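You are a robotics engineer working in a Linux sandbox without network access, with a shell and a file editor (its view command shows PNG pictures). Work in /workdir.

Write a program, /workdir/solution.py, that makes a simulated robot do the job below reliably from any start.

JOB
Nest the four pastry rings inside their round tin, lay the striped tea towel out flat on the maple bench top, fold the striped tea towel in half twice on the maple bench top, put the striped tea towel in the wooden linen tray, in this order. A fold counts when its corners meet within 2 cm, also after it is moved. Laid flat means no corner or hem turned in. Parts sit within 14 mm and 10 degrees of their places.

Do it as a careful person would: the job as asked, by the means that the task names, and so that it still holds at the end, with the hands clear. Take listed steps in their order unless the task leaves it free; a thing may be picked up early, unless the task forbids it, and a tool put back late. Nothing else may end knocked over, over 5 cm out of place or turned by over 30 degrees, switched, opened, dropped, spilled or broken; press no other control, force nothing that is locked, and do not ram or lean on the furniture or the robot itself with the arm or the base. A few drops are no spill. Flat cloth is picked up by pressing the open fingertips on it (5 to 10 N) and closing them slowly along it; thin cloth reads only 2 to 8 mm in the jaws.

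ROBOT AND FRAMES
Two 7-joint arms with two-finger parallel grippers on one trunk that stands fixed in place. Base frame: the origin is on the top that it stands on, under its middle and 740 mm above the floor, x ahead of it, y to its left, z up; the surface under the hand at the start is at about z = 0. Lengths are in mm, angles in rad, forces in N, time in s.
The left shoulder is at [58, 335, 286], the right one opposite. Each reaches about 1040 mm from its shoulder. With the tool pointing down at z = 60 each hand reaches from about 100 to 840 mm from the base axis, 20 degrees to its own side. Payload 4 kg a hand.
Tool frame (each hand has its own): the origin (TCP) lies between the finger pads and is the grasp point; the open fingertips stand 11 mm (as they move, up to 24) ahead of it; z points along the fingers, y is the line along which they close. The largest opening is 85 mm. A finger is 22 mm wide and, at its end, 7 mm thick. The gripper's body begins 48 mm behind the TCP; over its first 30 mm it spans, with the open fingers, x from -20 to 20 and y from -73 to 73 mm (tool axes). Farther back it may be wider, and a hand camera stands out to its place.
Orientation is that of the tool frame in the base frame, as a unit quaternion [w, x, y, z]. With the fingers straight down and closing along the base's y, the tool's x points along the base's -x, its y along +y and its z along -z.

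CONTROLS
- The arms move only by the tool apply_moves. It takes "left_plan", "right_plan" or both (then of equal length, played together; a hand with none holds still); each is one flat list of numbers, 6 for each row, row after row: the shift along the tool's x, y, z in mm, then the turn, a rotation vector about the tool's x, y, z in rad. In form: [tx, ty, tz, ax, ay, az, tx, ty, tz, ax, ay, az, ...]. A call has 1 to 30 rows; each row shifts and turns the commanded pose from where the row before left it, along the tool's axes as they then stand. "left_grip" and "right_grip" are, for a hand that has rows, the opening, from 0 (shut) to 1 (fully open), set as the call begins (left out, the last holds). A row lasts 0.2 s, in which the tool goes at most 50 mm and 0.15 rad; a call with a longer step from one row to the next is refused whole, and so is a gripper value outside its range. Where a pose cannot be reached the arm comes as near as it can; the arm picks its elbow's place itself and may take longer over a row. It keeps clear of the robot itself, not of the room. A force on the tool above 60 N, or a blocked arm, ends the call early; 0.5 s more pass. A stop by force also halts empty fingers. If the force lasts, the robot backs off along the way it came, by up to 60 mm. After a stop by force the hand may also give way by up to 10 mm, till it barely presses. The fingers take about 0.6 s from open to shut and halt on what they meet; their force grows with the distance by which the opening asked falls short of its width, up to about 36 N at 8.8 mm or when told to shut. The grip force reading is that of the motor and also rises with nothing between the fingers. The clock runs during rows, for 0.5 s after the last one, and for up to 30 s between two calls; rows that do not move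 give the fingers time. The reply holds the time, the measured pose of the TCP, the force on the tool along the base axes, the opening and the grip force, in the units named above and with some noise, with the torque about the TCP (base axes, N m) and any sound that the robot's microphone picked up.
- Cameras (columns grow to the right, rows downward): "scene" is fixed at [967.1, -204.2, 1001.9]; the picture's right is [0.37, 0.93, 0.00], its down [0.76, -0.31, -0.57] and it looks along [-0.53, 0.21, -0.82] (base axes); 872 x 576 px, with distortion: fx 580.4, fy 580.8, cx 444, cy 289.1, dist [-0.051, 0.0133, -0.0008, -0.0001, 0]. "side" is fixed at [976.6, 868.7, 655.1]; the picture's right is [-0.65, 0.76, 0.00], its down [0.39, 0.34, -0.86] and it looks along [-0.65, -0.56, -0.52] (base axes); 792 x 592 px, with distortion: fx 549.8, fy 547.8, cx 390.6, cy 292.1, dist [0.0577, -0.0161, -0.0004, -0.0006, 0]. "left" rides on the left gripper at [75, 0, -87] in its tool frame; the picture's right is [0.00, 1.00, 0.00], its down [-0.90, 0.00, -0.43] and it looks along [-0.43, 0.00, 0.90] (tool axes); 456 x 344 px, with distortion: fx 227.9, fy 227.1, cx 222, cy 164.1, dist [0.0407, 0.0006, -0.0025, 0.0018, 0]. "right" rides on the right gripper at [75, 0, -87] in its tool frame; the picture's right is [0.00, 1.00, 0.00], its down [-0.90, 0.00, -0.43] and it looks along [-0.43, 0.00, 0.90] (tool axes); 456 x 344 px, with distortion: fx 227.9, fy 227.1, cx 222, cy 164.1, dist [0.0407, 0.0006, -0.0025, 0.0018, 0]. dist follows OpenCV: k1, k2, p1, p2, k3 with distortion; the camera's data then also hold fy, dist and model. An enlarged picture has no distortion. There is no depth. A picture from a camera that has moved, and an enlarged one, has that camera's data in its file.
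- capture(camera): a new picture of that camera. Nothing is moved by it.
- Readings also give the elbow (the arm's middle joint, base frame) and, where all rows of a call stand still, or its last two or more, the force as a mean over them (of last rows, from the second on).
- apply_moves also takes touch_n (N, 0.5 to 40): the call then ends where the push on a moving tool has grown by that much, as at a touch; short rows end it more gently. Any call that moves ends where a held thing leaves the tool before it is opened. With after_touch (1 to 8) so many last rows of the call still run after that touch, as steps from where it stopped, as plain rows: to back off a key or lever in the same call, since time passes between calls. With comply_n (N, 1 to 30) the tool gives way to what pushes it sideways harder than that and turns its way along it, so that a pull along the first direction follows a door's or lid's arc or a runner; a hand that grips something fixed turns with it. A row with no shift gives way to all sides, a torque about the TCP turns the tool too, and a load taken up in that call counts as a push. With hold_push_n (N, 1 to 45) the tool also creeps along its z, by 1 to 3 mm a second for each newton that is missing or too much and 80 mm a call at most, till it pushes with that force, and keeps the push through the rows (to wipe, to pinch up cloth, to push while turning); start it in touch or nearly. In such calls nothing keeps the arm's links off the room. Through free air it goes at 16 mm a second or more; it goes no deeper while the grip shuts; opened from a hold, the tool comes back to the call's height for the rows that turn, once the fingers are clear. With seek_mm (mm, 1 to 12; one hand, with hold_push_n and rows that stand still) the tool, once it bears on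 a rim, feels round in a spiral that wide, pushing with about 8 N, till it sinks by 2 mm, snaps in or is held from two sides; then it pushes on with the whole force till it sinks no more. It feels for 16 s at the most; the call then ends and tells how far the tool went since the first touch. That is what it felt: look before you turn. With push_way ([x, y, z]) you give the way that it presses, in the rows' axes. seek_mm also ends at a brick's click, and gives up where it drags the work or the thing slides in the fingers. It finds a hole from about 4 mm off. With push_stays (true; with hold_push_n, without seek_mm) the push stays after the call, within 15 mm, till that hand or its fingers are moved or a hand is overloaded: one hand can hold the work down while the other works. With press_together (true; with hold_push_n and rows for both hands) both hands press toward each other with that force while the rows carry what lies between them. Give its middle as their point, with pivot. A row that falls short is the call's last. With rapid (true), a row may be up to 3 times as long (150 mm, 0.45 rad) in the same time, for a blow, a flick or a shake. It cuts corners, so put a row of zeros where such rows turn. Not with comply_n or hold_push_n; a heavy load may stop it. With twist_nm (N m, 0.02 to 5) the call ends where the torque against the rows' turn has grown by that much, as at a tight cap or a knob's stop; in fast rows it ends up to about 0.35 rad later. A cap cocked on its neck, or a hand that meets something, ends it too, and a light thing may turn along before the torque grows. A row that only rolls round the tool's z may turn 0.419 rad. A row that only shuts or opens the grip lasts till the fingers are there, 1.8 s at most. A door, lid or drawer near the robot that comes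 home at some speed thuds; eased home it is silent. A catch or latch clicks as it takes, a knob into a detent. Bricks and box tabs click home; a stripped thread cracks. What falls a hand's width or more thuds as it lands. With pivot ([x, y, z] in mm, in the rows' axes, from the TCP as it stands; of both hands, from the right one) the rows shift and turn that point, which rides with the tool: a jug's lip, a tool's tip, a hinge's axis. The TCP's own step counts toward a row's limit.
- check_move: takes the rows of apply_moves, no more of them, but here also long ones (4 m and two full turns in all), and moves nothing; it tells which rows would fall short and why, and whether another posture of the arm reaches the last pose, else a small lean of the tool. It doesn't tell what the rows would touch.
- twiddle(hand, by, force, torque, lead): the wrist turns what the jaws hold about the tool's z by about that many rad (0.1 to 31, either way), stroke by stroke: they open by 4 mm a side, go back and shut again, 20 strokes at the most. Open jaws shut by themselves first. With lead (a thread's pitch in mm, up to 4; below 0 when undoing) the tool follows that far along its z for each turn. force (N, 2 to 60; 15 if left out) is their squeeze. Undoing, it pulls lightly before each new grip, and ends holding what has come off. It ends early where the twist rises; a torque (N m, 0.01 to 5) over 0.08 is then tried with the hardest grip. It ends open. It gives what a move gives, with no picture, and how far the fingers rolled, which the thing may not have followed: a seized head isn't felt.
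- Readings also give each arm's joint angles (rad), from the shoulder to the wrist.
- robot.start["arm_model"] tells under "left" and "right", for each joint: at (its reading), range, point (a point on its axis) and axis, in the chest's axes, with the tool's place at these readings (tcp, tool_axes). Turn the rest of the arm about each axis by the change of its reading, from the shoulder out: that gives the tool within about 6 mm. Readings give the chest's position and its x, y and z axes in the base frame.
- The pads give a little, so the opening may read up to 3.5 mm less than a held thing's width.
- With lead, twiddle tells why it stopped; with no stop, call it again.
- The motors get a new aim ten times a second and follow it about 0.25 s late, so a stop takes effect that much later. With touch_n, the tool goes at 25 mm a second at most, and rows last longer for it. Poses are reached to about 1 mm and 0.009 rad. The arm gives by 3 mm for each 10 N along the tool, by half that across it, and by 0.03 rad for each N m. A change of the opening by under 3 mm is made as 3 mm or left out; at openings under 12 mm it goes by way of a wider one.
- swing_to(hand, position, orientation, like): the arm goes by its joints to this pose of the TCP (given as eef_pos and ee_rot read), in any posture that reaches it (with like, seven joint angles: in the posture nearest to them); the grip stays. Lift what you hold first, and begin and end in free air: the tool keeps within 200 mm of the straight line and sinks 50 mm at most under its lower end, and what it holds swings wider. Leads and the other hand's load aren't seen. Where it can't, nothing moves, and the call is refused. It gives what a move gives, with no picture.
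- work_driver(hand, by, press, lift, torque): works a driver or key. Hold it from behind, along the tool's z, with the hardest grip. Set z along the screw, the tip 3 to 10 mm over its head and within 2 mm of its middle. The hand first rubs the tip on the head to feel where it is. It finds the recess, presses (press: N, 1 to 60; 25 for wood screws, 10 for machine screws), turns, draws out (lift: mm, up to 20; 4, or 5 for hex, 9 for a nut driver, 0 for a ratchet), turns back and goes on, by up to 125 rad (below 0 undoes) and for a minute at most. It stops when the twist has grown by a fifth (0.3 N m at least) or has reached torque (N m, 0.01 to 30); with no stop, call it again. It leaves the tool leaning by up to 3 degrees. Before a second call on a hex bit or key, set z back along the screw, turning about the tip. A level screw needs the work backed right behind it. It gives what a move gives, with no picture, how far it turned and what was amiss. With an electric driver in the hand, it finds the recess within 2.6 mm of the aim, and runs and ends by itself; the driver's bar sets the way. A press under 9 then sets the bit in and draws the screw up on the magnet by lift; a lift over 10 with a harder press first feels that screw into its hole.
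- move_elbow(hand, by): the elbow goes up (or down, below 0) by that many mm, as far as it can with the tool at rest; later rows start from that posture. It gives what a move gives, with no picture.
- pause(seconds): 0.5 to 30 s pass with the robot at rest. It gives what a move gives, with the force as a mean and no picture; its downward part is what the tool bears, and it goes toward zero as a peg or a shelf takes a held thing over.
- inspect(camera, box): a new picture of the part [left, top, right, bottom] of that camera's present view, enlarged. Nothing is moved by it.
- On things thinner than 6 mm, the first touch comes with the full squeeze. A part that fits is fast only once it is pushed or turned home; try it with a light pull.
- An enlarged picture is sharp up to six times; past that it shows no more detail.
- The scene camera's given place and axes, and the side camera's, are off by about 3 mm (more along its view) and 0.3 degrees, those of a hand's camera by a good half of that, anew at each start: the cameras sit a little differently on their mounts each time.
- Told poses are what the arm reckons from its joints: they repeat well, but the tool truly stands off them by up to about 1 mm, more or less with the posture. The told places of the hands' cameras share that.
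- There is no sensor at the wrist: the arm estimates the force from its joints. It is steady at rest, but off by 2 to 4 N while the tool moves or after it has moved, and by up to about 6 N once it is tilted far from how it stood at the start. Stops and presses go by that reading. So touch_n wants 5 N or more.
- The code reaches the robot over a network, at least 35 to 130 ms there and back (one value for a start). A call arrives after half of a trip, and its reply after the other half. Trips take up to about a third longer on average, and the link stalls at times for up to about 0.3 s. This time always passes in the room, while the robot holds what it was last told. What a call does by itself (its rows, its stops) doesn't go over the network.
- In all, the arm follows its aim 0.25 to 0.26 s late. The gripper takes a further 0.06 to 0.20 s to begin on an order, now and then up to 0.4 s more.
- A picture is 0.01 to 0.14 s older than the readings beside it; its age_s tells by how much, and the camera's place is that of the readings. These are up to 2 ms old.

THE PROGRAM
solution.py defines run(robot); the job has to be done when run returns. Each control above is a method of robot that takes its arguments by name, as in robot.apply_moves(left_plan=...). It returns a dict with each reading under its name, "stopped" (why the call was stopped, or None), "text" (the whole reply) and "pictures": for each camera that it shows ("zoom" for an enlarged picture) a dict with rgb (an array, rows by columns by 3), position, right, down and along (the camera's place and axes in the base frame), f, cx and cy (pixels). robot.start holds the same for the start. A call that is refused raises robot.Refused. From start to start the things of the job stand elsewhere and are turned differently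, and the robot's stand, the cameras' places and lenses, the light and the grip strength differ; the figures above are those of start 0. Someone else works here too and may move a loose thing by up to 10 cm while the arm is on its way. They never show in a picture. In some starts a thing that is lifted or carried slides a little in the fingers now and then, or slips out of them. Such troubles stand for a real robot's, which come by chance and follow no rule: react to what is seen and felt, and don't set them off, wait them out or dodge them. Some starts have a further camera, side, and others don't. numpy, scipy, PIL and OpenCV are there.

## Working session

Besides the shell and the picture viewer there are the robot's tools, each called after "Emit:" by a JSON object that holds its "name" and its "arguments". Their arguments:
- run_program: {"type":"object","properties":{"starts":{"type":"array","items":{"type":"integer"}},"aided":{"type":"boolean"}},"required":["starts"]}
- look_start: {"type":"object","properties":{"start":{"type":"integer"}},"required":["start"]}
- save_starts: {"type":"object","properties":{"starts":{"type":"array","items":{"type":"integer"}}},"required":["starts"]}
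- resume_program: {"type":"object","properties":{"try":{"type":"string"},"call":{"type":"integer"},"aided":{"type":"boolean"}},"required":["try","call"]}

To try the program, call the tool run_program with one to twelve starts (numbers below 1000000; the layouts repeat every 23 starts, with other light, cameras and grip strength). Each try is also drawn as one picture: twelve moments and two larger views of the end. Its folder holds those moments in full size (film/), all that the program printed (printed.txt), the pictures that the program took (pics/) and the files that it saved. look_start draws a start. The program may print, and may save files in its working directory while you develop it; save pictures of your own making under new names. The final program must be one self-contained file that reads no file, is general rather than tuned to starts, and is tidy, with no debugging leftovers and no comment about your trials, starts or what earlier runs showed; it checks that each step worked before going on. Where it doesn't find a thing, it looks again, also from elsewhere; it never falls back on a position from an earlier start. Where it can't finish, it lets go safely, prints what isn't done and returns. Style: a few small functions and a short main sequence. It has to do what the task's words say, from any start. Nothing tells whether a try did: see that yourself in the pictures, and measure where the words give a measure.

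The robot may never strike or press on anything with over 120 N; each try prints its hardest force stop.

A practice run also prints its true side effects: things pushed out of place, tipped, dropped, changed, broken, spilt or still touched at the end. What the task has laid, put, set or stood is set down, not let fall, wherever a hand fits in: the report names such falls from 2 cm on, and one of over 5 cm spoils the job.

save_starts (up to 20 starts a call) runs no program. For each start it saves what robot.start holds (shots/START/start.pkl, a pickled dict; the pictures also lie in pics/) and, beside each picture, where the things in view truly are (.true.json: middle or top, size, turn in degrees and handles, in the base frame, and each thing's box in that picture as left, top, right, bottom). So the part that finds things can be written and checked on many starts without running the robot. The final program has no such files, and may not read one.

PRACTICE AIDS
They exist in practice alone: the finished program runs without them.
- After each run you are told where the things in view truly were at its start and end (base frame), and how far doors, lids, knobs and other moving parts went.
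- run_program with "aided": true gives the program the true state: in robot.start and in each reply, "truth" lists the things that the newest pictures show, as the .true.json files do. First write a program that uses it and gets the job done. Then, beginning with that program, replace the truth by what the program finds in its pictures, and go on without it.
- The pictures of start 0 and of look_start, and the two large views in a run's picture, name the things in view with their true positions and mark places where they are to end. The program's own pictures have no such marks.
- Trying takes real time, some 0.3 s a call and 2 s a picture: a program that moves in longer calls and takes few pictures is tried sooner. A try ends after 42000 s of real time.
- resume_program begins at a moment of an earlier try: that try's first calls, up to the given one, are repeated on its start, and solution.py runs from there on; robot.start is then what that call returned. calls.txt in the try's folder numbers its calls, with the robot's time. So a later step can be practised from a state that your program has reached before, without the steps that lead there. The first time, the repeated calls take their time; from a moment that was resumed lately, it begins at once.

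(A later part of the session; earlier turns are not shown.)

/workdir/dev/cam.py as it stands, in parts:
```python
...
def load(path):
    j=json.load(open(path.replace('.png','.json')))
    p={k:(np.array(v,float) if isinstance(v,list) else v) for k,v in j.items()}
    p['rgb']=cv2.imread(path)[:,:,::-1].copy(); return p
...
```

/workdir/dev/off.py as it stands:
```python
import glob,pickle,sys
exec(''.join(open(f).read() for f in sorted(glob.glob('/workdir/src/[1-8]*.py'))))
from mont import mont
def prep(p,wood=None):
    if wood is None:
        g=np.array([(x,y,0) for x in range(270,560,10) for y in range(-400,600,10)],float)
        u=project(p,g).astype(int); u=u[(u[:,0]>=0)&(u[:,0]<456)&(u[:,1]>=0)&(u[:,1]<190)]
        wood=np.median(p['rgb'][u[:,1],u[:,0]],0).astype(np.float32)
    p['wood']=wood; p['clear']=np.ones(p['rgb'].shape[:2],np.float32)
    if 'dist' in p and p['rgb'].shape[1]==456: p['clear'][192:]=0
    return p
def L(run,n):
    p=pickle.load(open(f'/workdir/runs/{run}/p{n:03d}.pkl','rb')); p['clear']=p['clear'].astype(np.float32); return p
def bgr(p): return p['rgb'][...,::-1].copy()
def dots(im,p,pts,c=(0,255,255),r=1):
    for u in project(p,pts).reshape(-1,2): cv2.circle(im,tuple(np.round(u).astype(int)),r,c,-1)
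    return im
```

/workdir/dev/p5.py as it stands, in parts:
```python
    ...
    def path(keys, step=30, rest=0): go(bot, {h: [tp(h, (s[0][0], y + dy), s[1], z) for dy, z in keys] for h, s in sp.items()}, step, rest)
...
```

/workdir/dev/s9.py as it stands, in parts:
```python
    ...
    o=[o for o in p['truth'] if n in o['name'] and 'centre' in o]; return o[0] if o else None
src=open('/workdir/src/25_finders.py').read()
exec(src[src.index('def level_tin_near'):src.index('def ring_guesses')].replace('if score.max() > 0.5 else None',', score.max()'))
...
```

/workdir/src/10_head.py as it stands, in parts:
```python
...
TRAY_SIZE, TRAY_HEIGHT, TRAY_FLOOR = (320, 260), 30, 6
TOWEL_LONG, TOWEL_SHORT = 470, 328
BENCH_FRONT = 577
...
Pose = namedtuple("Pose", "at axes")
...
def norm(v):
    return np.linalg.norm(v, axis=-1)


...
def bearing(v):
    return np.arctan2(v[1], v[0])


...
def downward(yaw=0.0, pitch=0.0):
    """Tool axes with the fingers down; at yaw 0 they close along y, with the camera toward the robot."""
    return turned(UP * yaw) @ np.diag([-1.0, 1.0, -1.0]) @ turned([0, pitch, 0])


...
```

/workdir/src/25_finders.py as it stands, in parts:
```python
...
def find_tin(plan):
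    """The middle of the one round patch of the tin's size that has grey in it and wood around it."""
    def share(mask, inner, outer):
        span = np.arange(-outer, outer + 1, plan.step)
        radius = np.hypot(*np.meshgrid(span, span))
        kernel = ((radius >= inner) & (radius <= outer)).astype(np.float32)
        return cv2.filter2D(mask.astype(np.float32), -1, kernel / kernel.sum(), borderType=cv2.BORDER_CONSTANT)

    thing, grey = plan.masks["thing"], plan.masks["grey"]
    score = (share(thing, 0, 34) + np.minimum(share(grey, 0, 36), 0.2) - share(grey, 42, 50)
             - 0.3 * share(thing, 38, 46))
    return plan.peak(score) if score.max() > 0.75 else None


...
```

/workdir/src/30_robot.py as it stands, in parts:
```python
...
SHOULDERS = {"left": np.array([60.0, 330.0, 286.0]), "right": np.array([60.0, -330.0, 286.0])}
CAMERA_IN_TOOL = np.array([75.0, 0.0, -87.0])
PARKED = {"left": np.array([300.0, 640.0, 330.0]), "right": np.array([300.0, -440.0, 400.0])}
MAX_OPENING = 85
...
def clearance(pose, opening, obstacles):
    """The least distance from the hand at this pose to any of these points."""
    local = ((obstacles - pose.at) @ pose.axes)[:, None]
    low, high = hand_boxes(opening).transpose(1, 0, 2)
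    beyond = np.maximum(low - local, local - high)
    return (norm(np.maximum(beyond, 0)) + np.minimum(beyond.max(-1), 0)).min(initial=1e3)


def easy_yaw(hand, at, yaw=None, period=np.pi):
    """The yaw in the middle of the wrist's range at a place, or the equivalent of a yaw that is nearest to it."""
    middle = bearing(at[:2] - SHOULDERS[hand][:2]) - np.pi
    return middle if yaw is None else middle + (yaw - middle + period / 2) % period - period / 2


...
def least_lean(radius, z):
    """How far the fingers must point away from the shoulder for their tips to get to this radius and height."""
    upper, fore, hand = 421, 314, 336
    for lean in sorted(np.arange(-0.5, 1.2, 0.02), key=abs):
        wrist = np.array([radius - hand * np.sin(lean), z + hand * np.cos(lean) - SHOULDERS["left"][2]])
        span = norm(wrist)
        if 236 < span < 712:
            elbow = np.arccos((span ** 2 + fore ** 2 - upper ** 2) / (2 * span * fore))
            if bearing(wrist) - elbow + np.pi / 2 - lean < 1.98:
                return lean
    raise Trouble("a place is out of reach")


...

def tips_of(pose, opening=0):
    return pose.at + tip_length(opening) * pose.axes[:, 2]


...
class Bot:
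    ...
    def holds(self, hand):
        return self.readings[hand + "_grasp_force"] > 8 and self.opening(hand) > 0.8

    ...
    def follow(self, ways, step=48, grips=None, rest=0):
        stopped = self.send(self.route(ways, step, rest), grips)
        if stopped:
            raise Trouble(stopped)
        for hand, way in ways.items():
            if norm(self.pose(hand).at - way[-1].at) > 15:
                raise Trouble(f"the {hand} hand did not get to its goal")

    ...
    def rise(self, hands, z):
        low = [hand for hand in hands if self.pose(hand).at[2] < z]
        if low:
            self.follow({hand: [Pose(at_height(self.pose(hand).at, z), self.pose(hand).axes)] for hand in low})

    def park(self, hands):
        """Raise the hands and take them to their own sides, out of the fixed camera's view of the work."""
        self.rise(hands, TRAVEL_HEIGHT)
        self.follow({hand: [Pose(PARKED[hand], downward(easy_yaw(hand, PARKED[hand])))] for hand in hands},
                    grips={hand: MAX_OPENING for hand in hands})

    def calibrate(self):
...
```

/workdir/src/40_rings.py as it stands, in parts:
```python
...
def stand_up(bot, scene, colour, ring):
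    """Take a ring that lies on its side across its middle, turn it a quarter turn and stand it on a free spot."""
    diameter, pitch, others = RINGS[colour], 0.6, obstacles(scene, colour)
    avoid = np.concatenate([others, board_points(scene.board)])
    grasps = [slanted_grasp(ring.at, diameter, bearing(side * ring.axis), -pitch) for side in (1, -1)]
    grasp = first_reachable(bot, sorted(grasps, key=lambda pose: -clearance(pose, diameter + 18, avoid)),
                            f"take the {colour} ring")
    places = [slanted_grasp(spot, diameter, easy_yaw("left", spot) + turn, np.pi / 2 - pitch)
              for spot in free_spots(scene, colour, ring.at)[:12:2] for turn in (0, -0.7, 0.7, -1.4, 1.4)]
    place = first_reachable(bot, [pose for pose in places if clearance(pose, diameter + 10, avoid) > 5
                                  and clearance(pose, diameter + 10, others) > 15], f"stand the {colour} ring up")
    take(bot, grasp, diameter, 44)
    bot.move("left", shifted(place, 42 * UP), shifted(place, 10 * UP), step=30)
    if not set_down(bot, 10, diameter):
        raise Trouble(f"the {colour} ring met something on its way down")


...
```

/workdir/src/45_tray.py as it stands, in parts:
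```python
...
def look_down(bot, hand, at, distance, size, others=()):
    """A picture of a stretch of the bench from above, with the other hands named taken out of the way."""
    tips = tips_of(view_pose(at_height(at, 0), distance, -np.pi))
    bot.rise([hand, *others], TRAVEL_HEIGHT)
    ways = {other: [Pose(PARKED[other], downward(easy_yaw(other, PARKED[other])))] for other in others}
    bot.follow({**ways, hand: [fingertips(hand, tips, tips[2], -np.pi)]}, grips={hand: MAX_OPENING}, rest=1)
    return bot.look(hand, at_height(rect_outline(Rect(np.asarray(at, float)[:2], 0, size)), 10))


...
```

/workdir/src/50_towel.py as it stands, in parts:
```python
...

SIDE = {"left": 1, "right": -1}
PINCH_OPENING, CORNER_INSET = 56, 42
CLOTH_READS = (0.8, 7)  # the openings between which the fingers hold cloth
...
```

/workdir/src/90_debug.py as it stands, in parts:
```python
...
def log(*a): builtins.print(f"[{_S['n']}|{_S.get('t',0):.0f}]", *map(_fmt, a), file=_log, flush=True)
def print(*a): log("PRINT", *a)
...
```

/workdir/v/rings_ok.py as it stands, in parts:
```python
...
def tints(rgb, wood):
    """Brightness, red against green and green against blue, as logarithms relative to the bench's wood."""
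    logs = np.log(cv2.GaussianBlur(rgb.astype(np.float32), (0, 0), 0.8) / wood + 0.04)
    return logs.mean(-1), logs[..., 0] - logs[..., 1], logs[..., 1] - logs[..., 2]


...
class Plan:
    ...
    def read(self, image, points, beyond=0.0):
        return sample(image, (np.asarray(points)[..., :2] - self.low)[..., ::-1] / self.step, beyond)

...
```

```bash
cd /workdir; python3 dev/tm.py a 2 800 019_start0:147 019_start1:258; ls runs/018_start5; grep -h "   mv" runs/019_start1[037]/log.txt runs/019_start[018]/log.txt | head -0; python3 - <<'E'
import re,glob
for f in ['0','8']:
    L=[l for l in open(f'/workdir/runs/019_start{f}/log.txt') if '   mv' in l]
    C={int(l.split()[0]):float(l.split()[1]) for l in open(f'/workdir/runs/019_start{f}/calls.txt')}
    prev=None;out=[]
    for l in L:
        n=int(re.match(r'\[(\d+)',l).group(1)); w=re.findall(r'w([\d.]+)/([\d.]+)',l); rows=int(re.search(r'/[\d.]+ (\d+)( [a-z]|$)',l.strip()).group(1))
        if rows==1 and n>150 and C[n]-C[n-1]>1.5: out.append(f"{[a for a,b in prev]}>{[a+'/'+b[:2] for a,b in w]} {C[n]-C[n-1]:.1f}".replace("'",""))
        prev=w
    print('; '.join(out[:30]))
E
```

```text
calls.txt
film
film.png
log.txt
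p002.pkl
p010.pkl
p023.pkl
p028.pkl
p031.pkl
p041.pkl
p042.pkl
p046.pkl
p059.pkl
p060.pkl
p064.pkl
p078.pkl
p079.pkl
p083.pkl
p091.pkl
p092.pkl
p096.pkl
p105.pkl
p106.pkl
p110.pkl
p121.pkl
p122.pkl
p126.pkl
pics
printed.txt
solution.py
[18.9]>[8.9/0.] 1.8; [8.9]>[2.7/36] 1.8; [18.9]>[8.9/0.] 1.8; [8.9]>[1.9/13] 5.6; [28.9, 28.4]>[18.4/0., 18.9/1.] 1.8; [18.4, 18.9]>[9.2/0., 5.1/1.] 1.8; [9.7, 4.3]>[2.4/10, 3.2/16] 5.7; [6.8, 8.9]>[2.4/30, 2.7/18] 5.7; [3.5, 8.4]>[0.0/29, 2.7/35] 1.6; [0.0, 2.7]>[2.7/0.] 1.7; [0.0]>[2.7/0.] 2.0; [8.9]>[2.4/16] 5.7; [8.4, 8.1]>[1.9/19, 2.7/24] 5.7; [9.7, 7.6]>[2.4/11, 2.7/26] 5.7; [2.4, 2.7]>[2.4/10, 2.7/26] 1.6; [17.3, 18.4]>[8.9/0., 9.2/1.] 1.6; [8.9, 8.9]>[2.4/15, 2.4/16] 5.7; [7.3, 10.5]>[12.4/0., 15.7/0.] 6.1; [12.4, 15.7]>[3.5/3., 10.5/32] 5.8; [3.5, 10.5]>[9.2/0., 15.1/0.] 5.7; [9.2, 15.1]>[2.7/16, 2.7/14] 5.6; [2.7, 2.7]>[2.7/15, 2.7/14] 1.6
[2.8, 1.6]>[29.6/0., 29.6/0.] 2.1; [35.2, 36.4]>[25.6/1., 26.8/1.] 1.7; [9.2, 8.0]>[2.8/18, 2.4/25] 5.5; [56.4, 56.4]>[46.8/1., 46.4/0.] 1.6; [9.2, 8.0]>[2.4/16, 2.0/23] 5.5; [8.8, 6.4]>[2.0/19, 3.2/41] 5.5; [8.8, 8.0]>[2.0/18, 2.4/25] 5.5; [0.0, 2.4]>[6.0/0.] 1.7; [6.0]>[0.0/10] 5.5; [0.0]>[6.0/0.] 1.7; [6.0]>[0.0/9.] 5.5; [62.8]>[51.1/3.] 1.6; [18.4]>[8.8/0.] 1.7; [9.2]>[2.4/16] 5.6; [8.8]>[2.0/19] 5.5; [9.2]>[2.4/17] 5.5
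```

View /workdir/v/a.png

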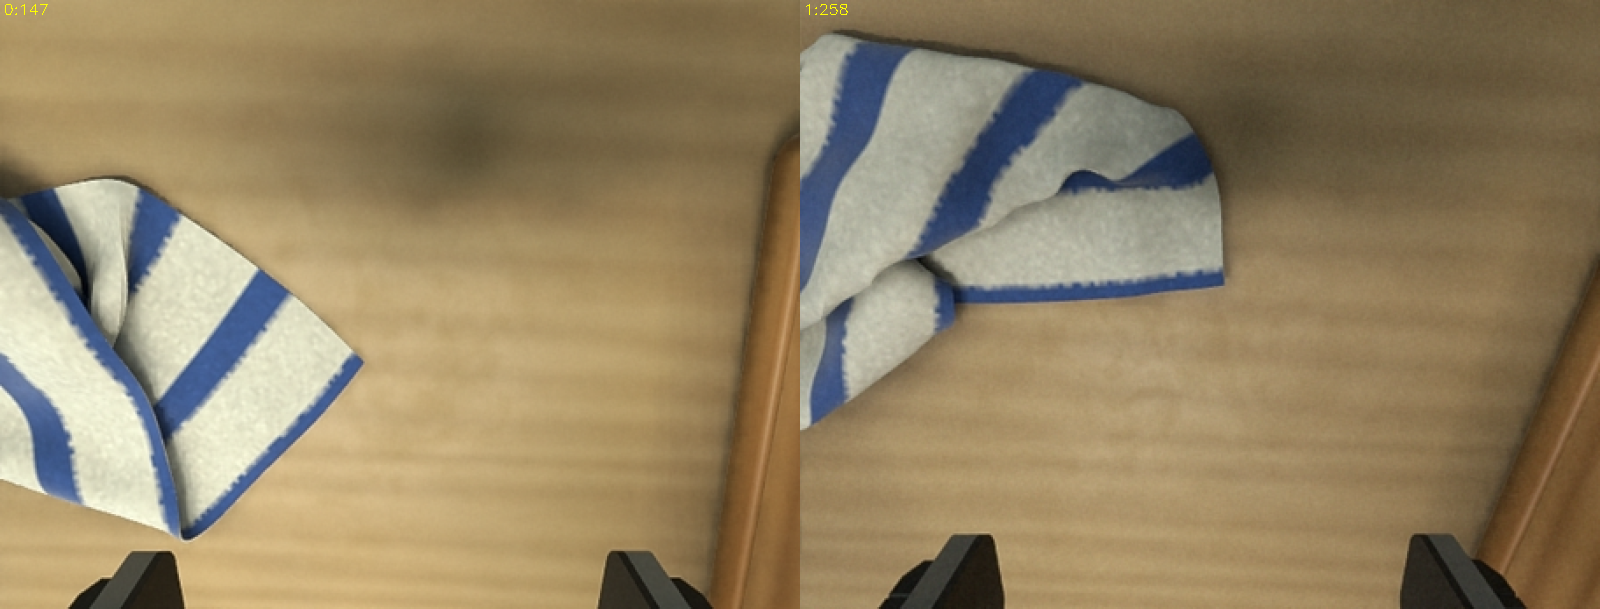

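```bash
cd /workdir; python3 - <<'E'
import re
def sub(f,a,b):
    s=open(f).read(); assert s.count(a)==1,(f,a,s.count(a)); open(f,'w').write(s.replace(a,b))
sub('src/25_finders.py','''    thing, grey = plan.masks["thing"], plan.masks["grey"]
''','''    thing, grey = plan.masks["thing"], plan.masks["grey"]
    thing = thing | (ndimage.binary_fill_holes(thing) & (tints(plan.rgb, 1.0)[0] < -0.7))
''')
sub('src/25_finders.py','score.max() > 0.75','score.max() > 0.72')
sub('src/40_rings.py','ring.at)[:12:2] for turn','ring.at)[:30:2] for turn')
sub('src/40_rings.py','clearance(pose, diameter + 10, avoid) > 5','clearance(pose, diameter + 10, avoid) > 3')
sub('src/30_robot.py','''    """How far the fingers must point away from the shoulder for their tips to get to this radius and height."""
    upper, fore, hand = 421, 314, 336
    for lean in sorted(np.arange(-0.5, 1.2, 0.02), key=abs):
        wrist = np.array([radius - hand * np.sin(lean), z + hand * np.cos(lean) - SHOULDERS["left"][2]])
        span = norm(wrist)
        if 236 < span < 712:
            elbow = np.arccos((span ** 2 + fore ** 2 - upper ** 2) / (2 * span * fore))
            if bearing(wrist) - elbow + np.pi / 2 - lean < 1.98:
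                return lean
''','''    """How far the fingers must point away from the shoulder at this radius and height, with the elbow ahead of it."""
    upper, fore, hand = 421, 314, 336
    for lean in sorted(np.arange(-0.8, 1.2, 0.02), key=abs):
        wrist = np.array([radius - hand * np.sin(lean), z + hand * np.cos(lean) - SHOULDERS["left"][2]])
        span = norm(wrist)
        if 262 < span < 712:
            upper_rise = bearing(wrist) + np.arccos((span ** 2 + upper ** 2 - fore ** 2) / (2 * span * upper))
            fore_rise = bearing(wrist) - np.arccos((span ** 2 + fore ** 2 - upper ** 2) / (2 * span * fore))
            if upper_rise < 1.48 and fore_rise + np.pi / 2 - lean < 1.98:
                return lean
''')
sub('src/30_robot.py','''PARKED = {"left": np.array([300.0, 640.0, 330.0]), "right": np.array([300.0, -440.0, 400.0])}''',
'''SIDE = {"left": 1, "right": -1}
PARKED = {"left": np.array([300.0, 640.0, 330.0]), "right": np.array([400.0, -440.0, 330.0])}''')
sub('src/30_robot.py','''def tips_of(pose''','''def parked(hand):
    return Pose(PARKED[hand], downward(easy_yaw(hand, PARKED[hand])))


def tips_of(pose''')
sub('src/30_robot.py','''        self.follow({hand: [Pose(PARKED[hand], downward(easy_yaw(hand, PARKED[hand])))] for hand in hands},
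                    grips={hand: MAX_OPENING for hand in hands})
''','''        self.unwind(hands)
        self.follow({hand: [parked(hand)] for hand in hands}, grips=dict.fromkeys(hands, MAX_OPENING))

    def unwind(self, hands):
        """Swing arms whose upper joints have wound round against each other back into their usual posture."""
        for hand in hands:
            if abs(self.readings[hand + "_joint angles"][2]) > 1.3:
                self.rise([hand], 250)
                at, axes = parked(hand)
                x, y, z, w = Rotation.from_matrix(axes).as_quat().tolist()
                usual = [-SIDE[hand] * float(bearing(at - SHOULDERS[hand])), 0.2, 0, 1.5, 0, 1.4, 0]
                self.readings = self.robot.swing_to(hand=hand, position=at.tolist(), orientation=[w, x, y, z], like=usual)
''')
sub('src/30_robot.py','_grasp_force"] > 8 and','_grasp_force"] > 5 and')
sub('src/45_tray.py','''    ways = {other: [Pose(PARKED[other], downward(easy_yaw(other, PARKED[other])))] for other in others}
''','''    bot.unwind([hand, *others])
    ways = {other: [parked(other)] for other in others}
''')
sub('src/10_head.py','TOWEL_LONG, TOWEL_SHORT = 470, 328','TOWEL_LONG, TOWEL_SHORT = 470, 330')
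E
python3 - <<'E'
import pickle
s=pickle.load(open('/workdir/shots/0/start.pkl','rb')); print([k for k in s])
E
cat dev/mock.py; python3 - <<'E'
import sys; sys.path.insert(0,'/workdir/dev')
from off import *
for r,z in [(190,345),(180,320),(250,320),(300,320),(350,320),(350,400),(340,410),(400,560),(360,560),(200,0),(250,0),(265,0),(200,140),(250,200),(300,250)]:
    try: print(r,z,round(least_lean(r,z),2),end='; ')
    except Trouble: print(r,z,'X',end='; ')
E
```

```text
['stopped', 'text', 't', 'left_eef_pos', 'left_ee_rot', 'left_ft_force', 'left_moment', 'left_grip_width', 'left_grasp_force', 'left_joint angles', 'left_elbow', 'right_eef_pos', 'right_ee_rot', 'right_ft_force', 'right_moment', 'right_grip_width', 'right_grasp_force', 'right_joint angles', 'right_elbow', 'chest position', 'chest axes', 'pictures', 'arm_model']
"""kinematic dry run of solution.py: mock.py layout"""
import sys,os,pickle,json,numpy as np; sys.path.insert(0,'/workdir/dev'); sys.path.insert(0,'/workdir')
os.makedirs('/tmp/mock',exist_ok=True); os.chdir('/tmp/mock')
import solution as S, lay
from scipy.spatial.transform import Rotation as R
lo=int(sys.argv[1]); O=lay.things(lo)
class Refused(Exception): pass
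class Mock:
    Refused=Refused
    def __init__(s):
        s.start=pickle.load(open(f'/workdir/shots/{lo}/start.pkl','rb')); s.r={k:v for k,v in s.start.items() if k!='pictures'}; s.t=0; s.worst={}
    def apply_moves(s,**kw):
        P={h:S.Bot.pose(type('B',(),{'readings':s.r}),h) for h in S.HANDS}; n=0; st=None
        rows={h:np.reshape(kw[h+'_plan'],(-1,6)) for h in S.HANDS if h+'_plan' in kw}
        assert len({len(r) for r in rows.values()})==1
        for i in range(len(next(iter(rows.values())))):
            for h,r in rows.items():
                assert np.linalg.norm(r[i,:3])<=50 and np.linalg.norm(r[i,3:])<=0.15,(h,r[i])
                p=P[h]; P[h]=p=S.Pose(p.at+p.axes@r[i,:3],p.axes@R.from_rotvec(r[i,3:]).as_matrix())
                w=p.at-312*p.axes[:,2]; d=np.linalg.norm(w-S.SHOULDERS[h]); yaw=S.lean_and_yaw(h,p)[1]-S.easy_yaw(h,p.at)
                if not 228<d<722 or abs(yaw)>2.95: S.log('MOCK reach',h,p,d,yaw)
            seg={h:np.linspace(P[h].at-60*P[h].axes[:,2],P[h].at-312*P[h].axes[:,2],8) for h in P}
            d=np.linalg.norm(seg['left'][:,None]-seg['right'],axis=-1).min()
            if d<150: S.log('MOCK close',d,P['left'],P['right'])
            s.t+=0.2
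        s.t+=0.6
        for h in rows:
            q=R.from_matrix(P[h].axes).as_quat(); s.r[h+'_eef_pos']=P[h].at; s.r[h+'_ee_rot']=q[[3,0,1,2]]
            if h+'_grip' in kw:
                g=kw[h+'_grip']; assert 0<=g<=1; hold=6.0 if s.r[h+'_grip_width']==30 and P[h].at[2]>33 and not kw.get('hold_push_n') else 3.0
                s.r[h+'_grip_width']=round(max(g*85,hold),1); s.r[h+'_grasp_force']=30 if g==0 else 0
        return dict(s.r,t=s.t,stopped=st,text='')
    def capture(s,camera): return dict(s.r,pictures={camera:s.start['pictures'][camera]},text='')
    def inspect(s,camera,box): return dict(s.r,pictures={'zoom':s.start['pictures'][camera]},text='')
m=Mock()
def rect_of(k,size):
    c,_,y=O[k]; return S.Rect(np.array(c,float),np.radians(y-90),size)
state={'tray':rect_of('tray',S.TRAY_SIZE)}
S.find_tray=lambda p: state['tray']; S.find_board=lambda p: rect_of('board',S.BOARD_SIZE)
_st=S.slide_tray
def st(bot,tray,shift): _st(bot,tray,shift); state['tray']=tray._replace(at=tray.at+shift)
S.slide_tray=st
def cloth(poly,stripe):
    pl=S.Plan([],(110,-620),(S.BENCH_FRONT,560),2,1.5); mask=np.zeros(pl.seen.shape,np.uint8)
    S.cv2.fillPoly(mask,[np.round((np.array(poly,float)-pl.low)/pl.step)[:,::-1].astype(np.int32)],1); mask=mask>0
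    pl.masks['blue']=mask&((pl.points@S.across(S.heading(stripe)))%58<20)
    con=max(S.cv2.findContours(mask.astype(np.uint8),S.cv2.RETR_EXTERNAL,S.cv2.CHAIN_APPROX_NONE)[0],key=len)[:,0]
    return S.Cloth(pl,mask,pl.points[con[:,1],con[:,0]])
def box(x0,x1,y,w): return [(x0,y-w/2),(x1,y-w/2),(x1,y+w/2),(x0,y+w/2)]
def script():
    y=state['y']; t=np.array(O['towel'])
    yield cloth(t+np.array([[130,120],[40,110],[-100,0],[-100,-80],[60,-60],[110,40]]),0)
    yield cloth([(410,y-100),(450,y-60),(450,y+150),(340,y+150),(370,y-50)],0)
    yield cloth([(282,y-117),(540,y-280),(540,y+220)],0.92)
    yield cloth(box(262,590,y,470),1.57)
    yield cloth(box(260,568,y,440),1.57)
    yield cloth(box(300,630,y,470),1.57)
    yield cloth(box(240,568,y,470),1.57)
    m_=np.clip(80,y-100,y+100)
    yield cloth(box(240,568,m_,232),1.57)
    for _ in range(int(os.environ.get('N',3))): yield cloth(box(325,487,m_,232),1.57)
    while True: yield cloth(S.rect_corners(state['tray']._replace(size=(232,162))),0)
_mr=S.Bench.make_room
def mr(s): _mr(s); state['y']=s.middle
S.Bench.make_room=mr
g=script(); S._find_cloth=lambda p,z: next(g)
S._truth=lambda n: {'own_corners':np.zeros((4,3)),'lies_open':0,'top_z':0}
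S.mount_error=lambda *a: np.zeros(3); S.nest_rings=lambda bot: None
S.Bot.look=lambda s,c,a=None: None
S.V['force']=eval(os.environ.get('V','{}')) if hasattr(S,'V') else None
S.run(m)
L=open('log.txt').read().split('\n')
import itertools
out=[l[:150] for l in L if 'MOCK' in l or 'PRINT' in l or 'Error' in l or '  File' in l or 'STAGE tray' in l]
for k,grp in itertools.groupby(out,key=lambda l:l[l.find('MOCK'):][:12] if 'MOCK' in l else l): grp=list(grp); print(grp[len(grp)//2], f'x{len(grp)}' if len(grp)>1 else '')
190 345 -0.5; 180 320 -0.5; 250 320 -0.3; 300 320 -0.16; 350 320 0.0; 350 400 -0.02; 340 410 -0.04; 400 560 0.24; 360 560 X; 200 0 -0.18; 250 0 -0.04; 265 0 0.0; 200 140 -0.16; 250 200 -0.16; 300 250 -0.1; 
```

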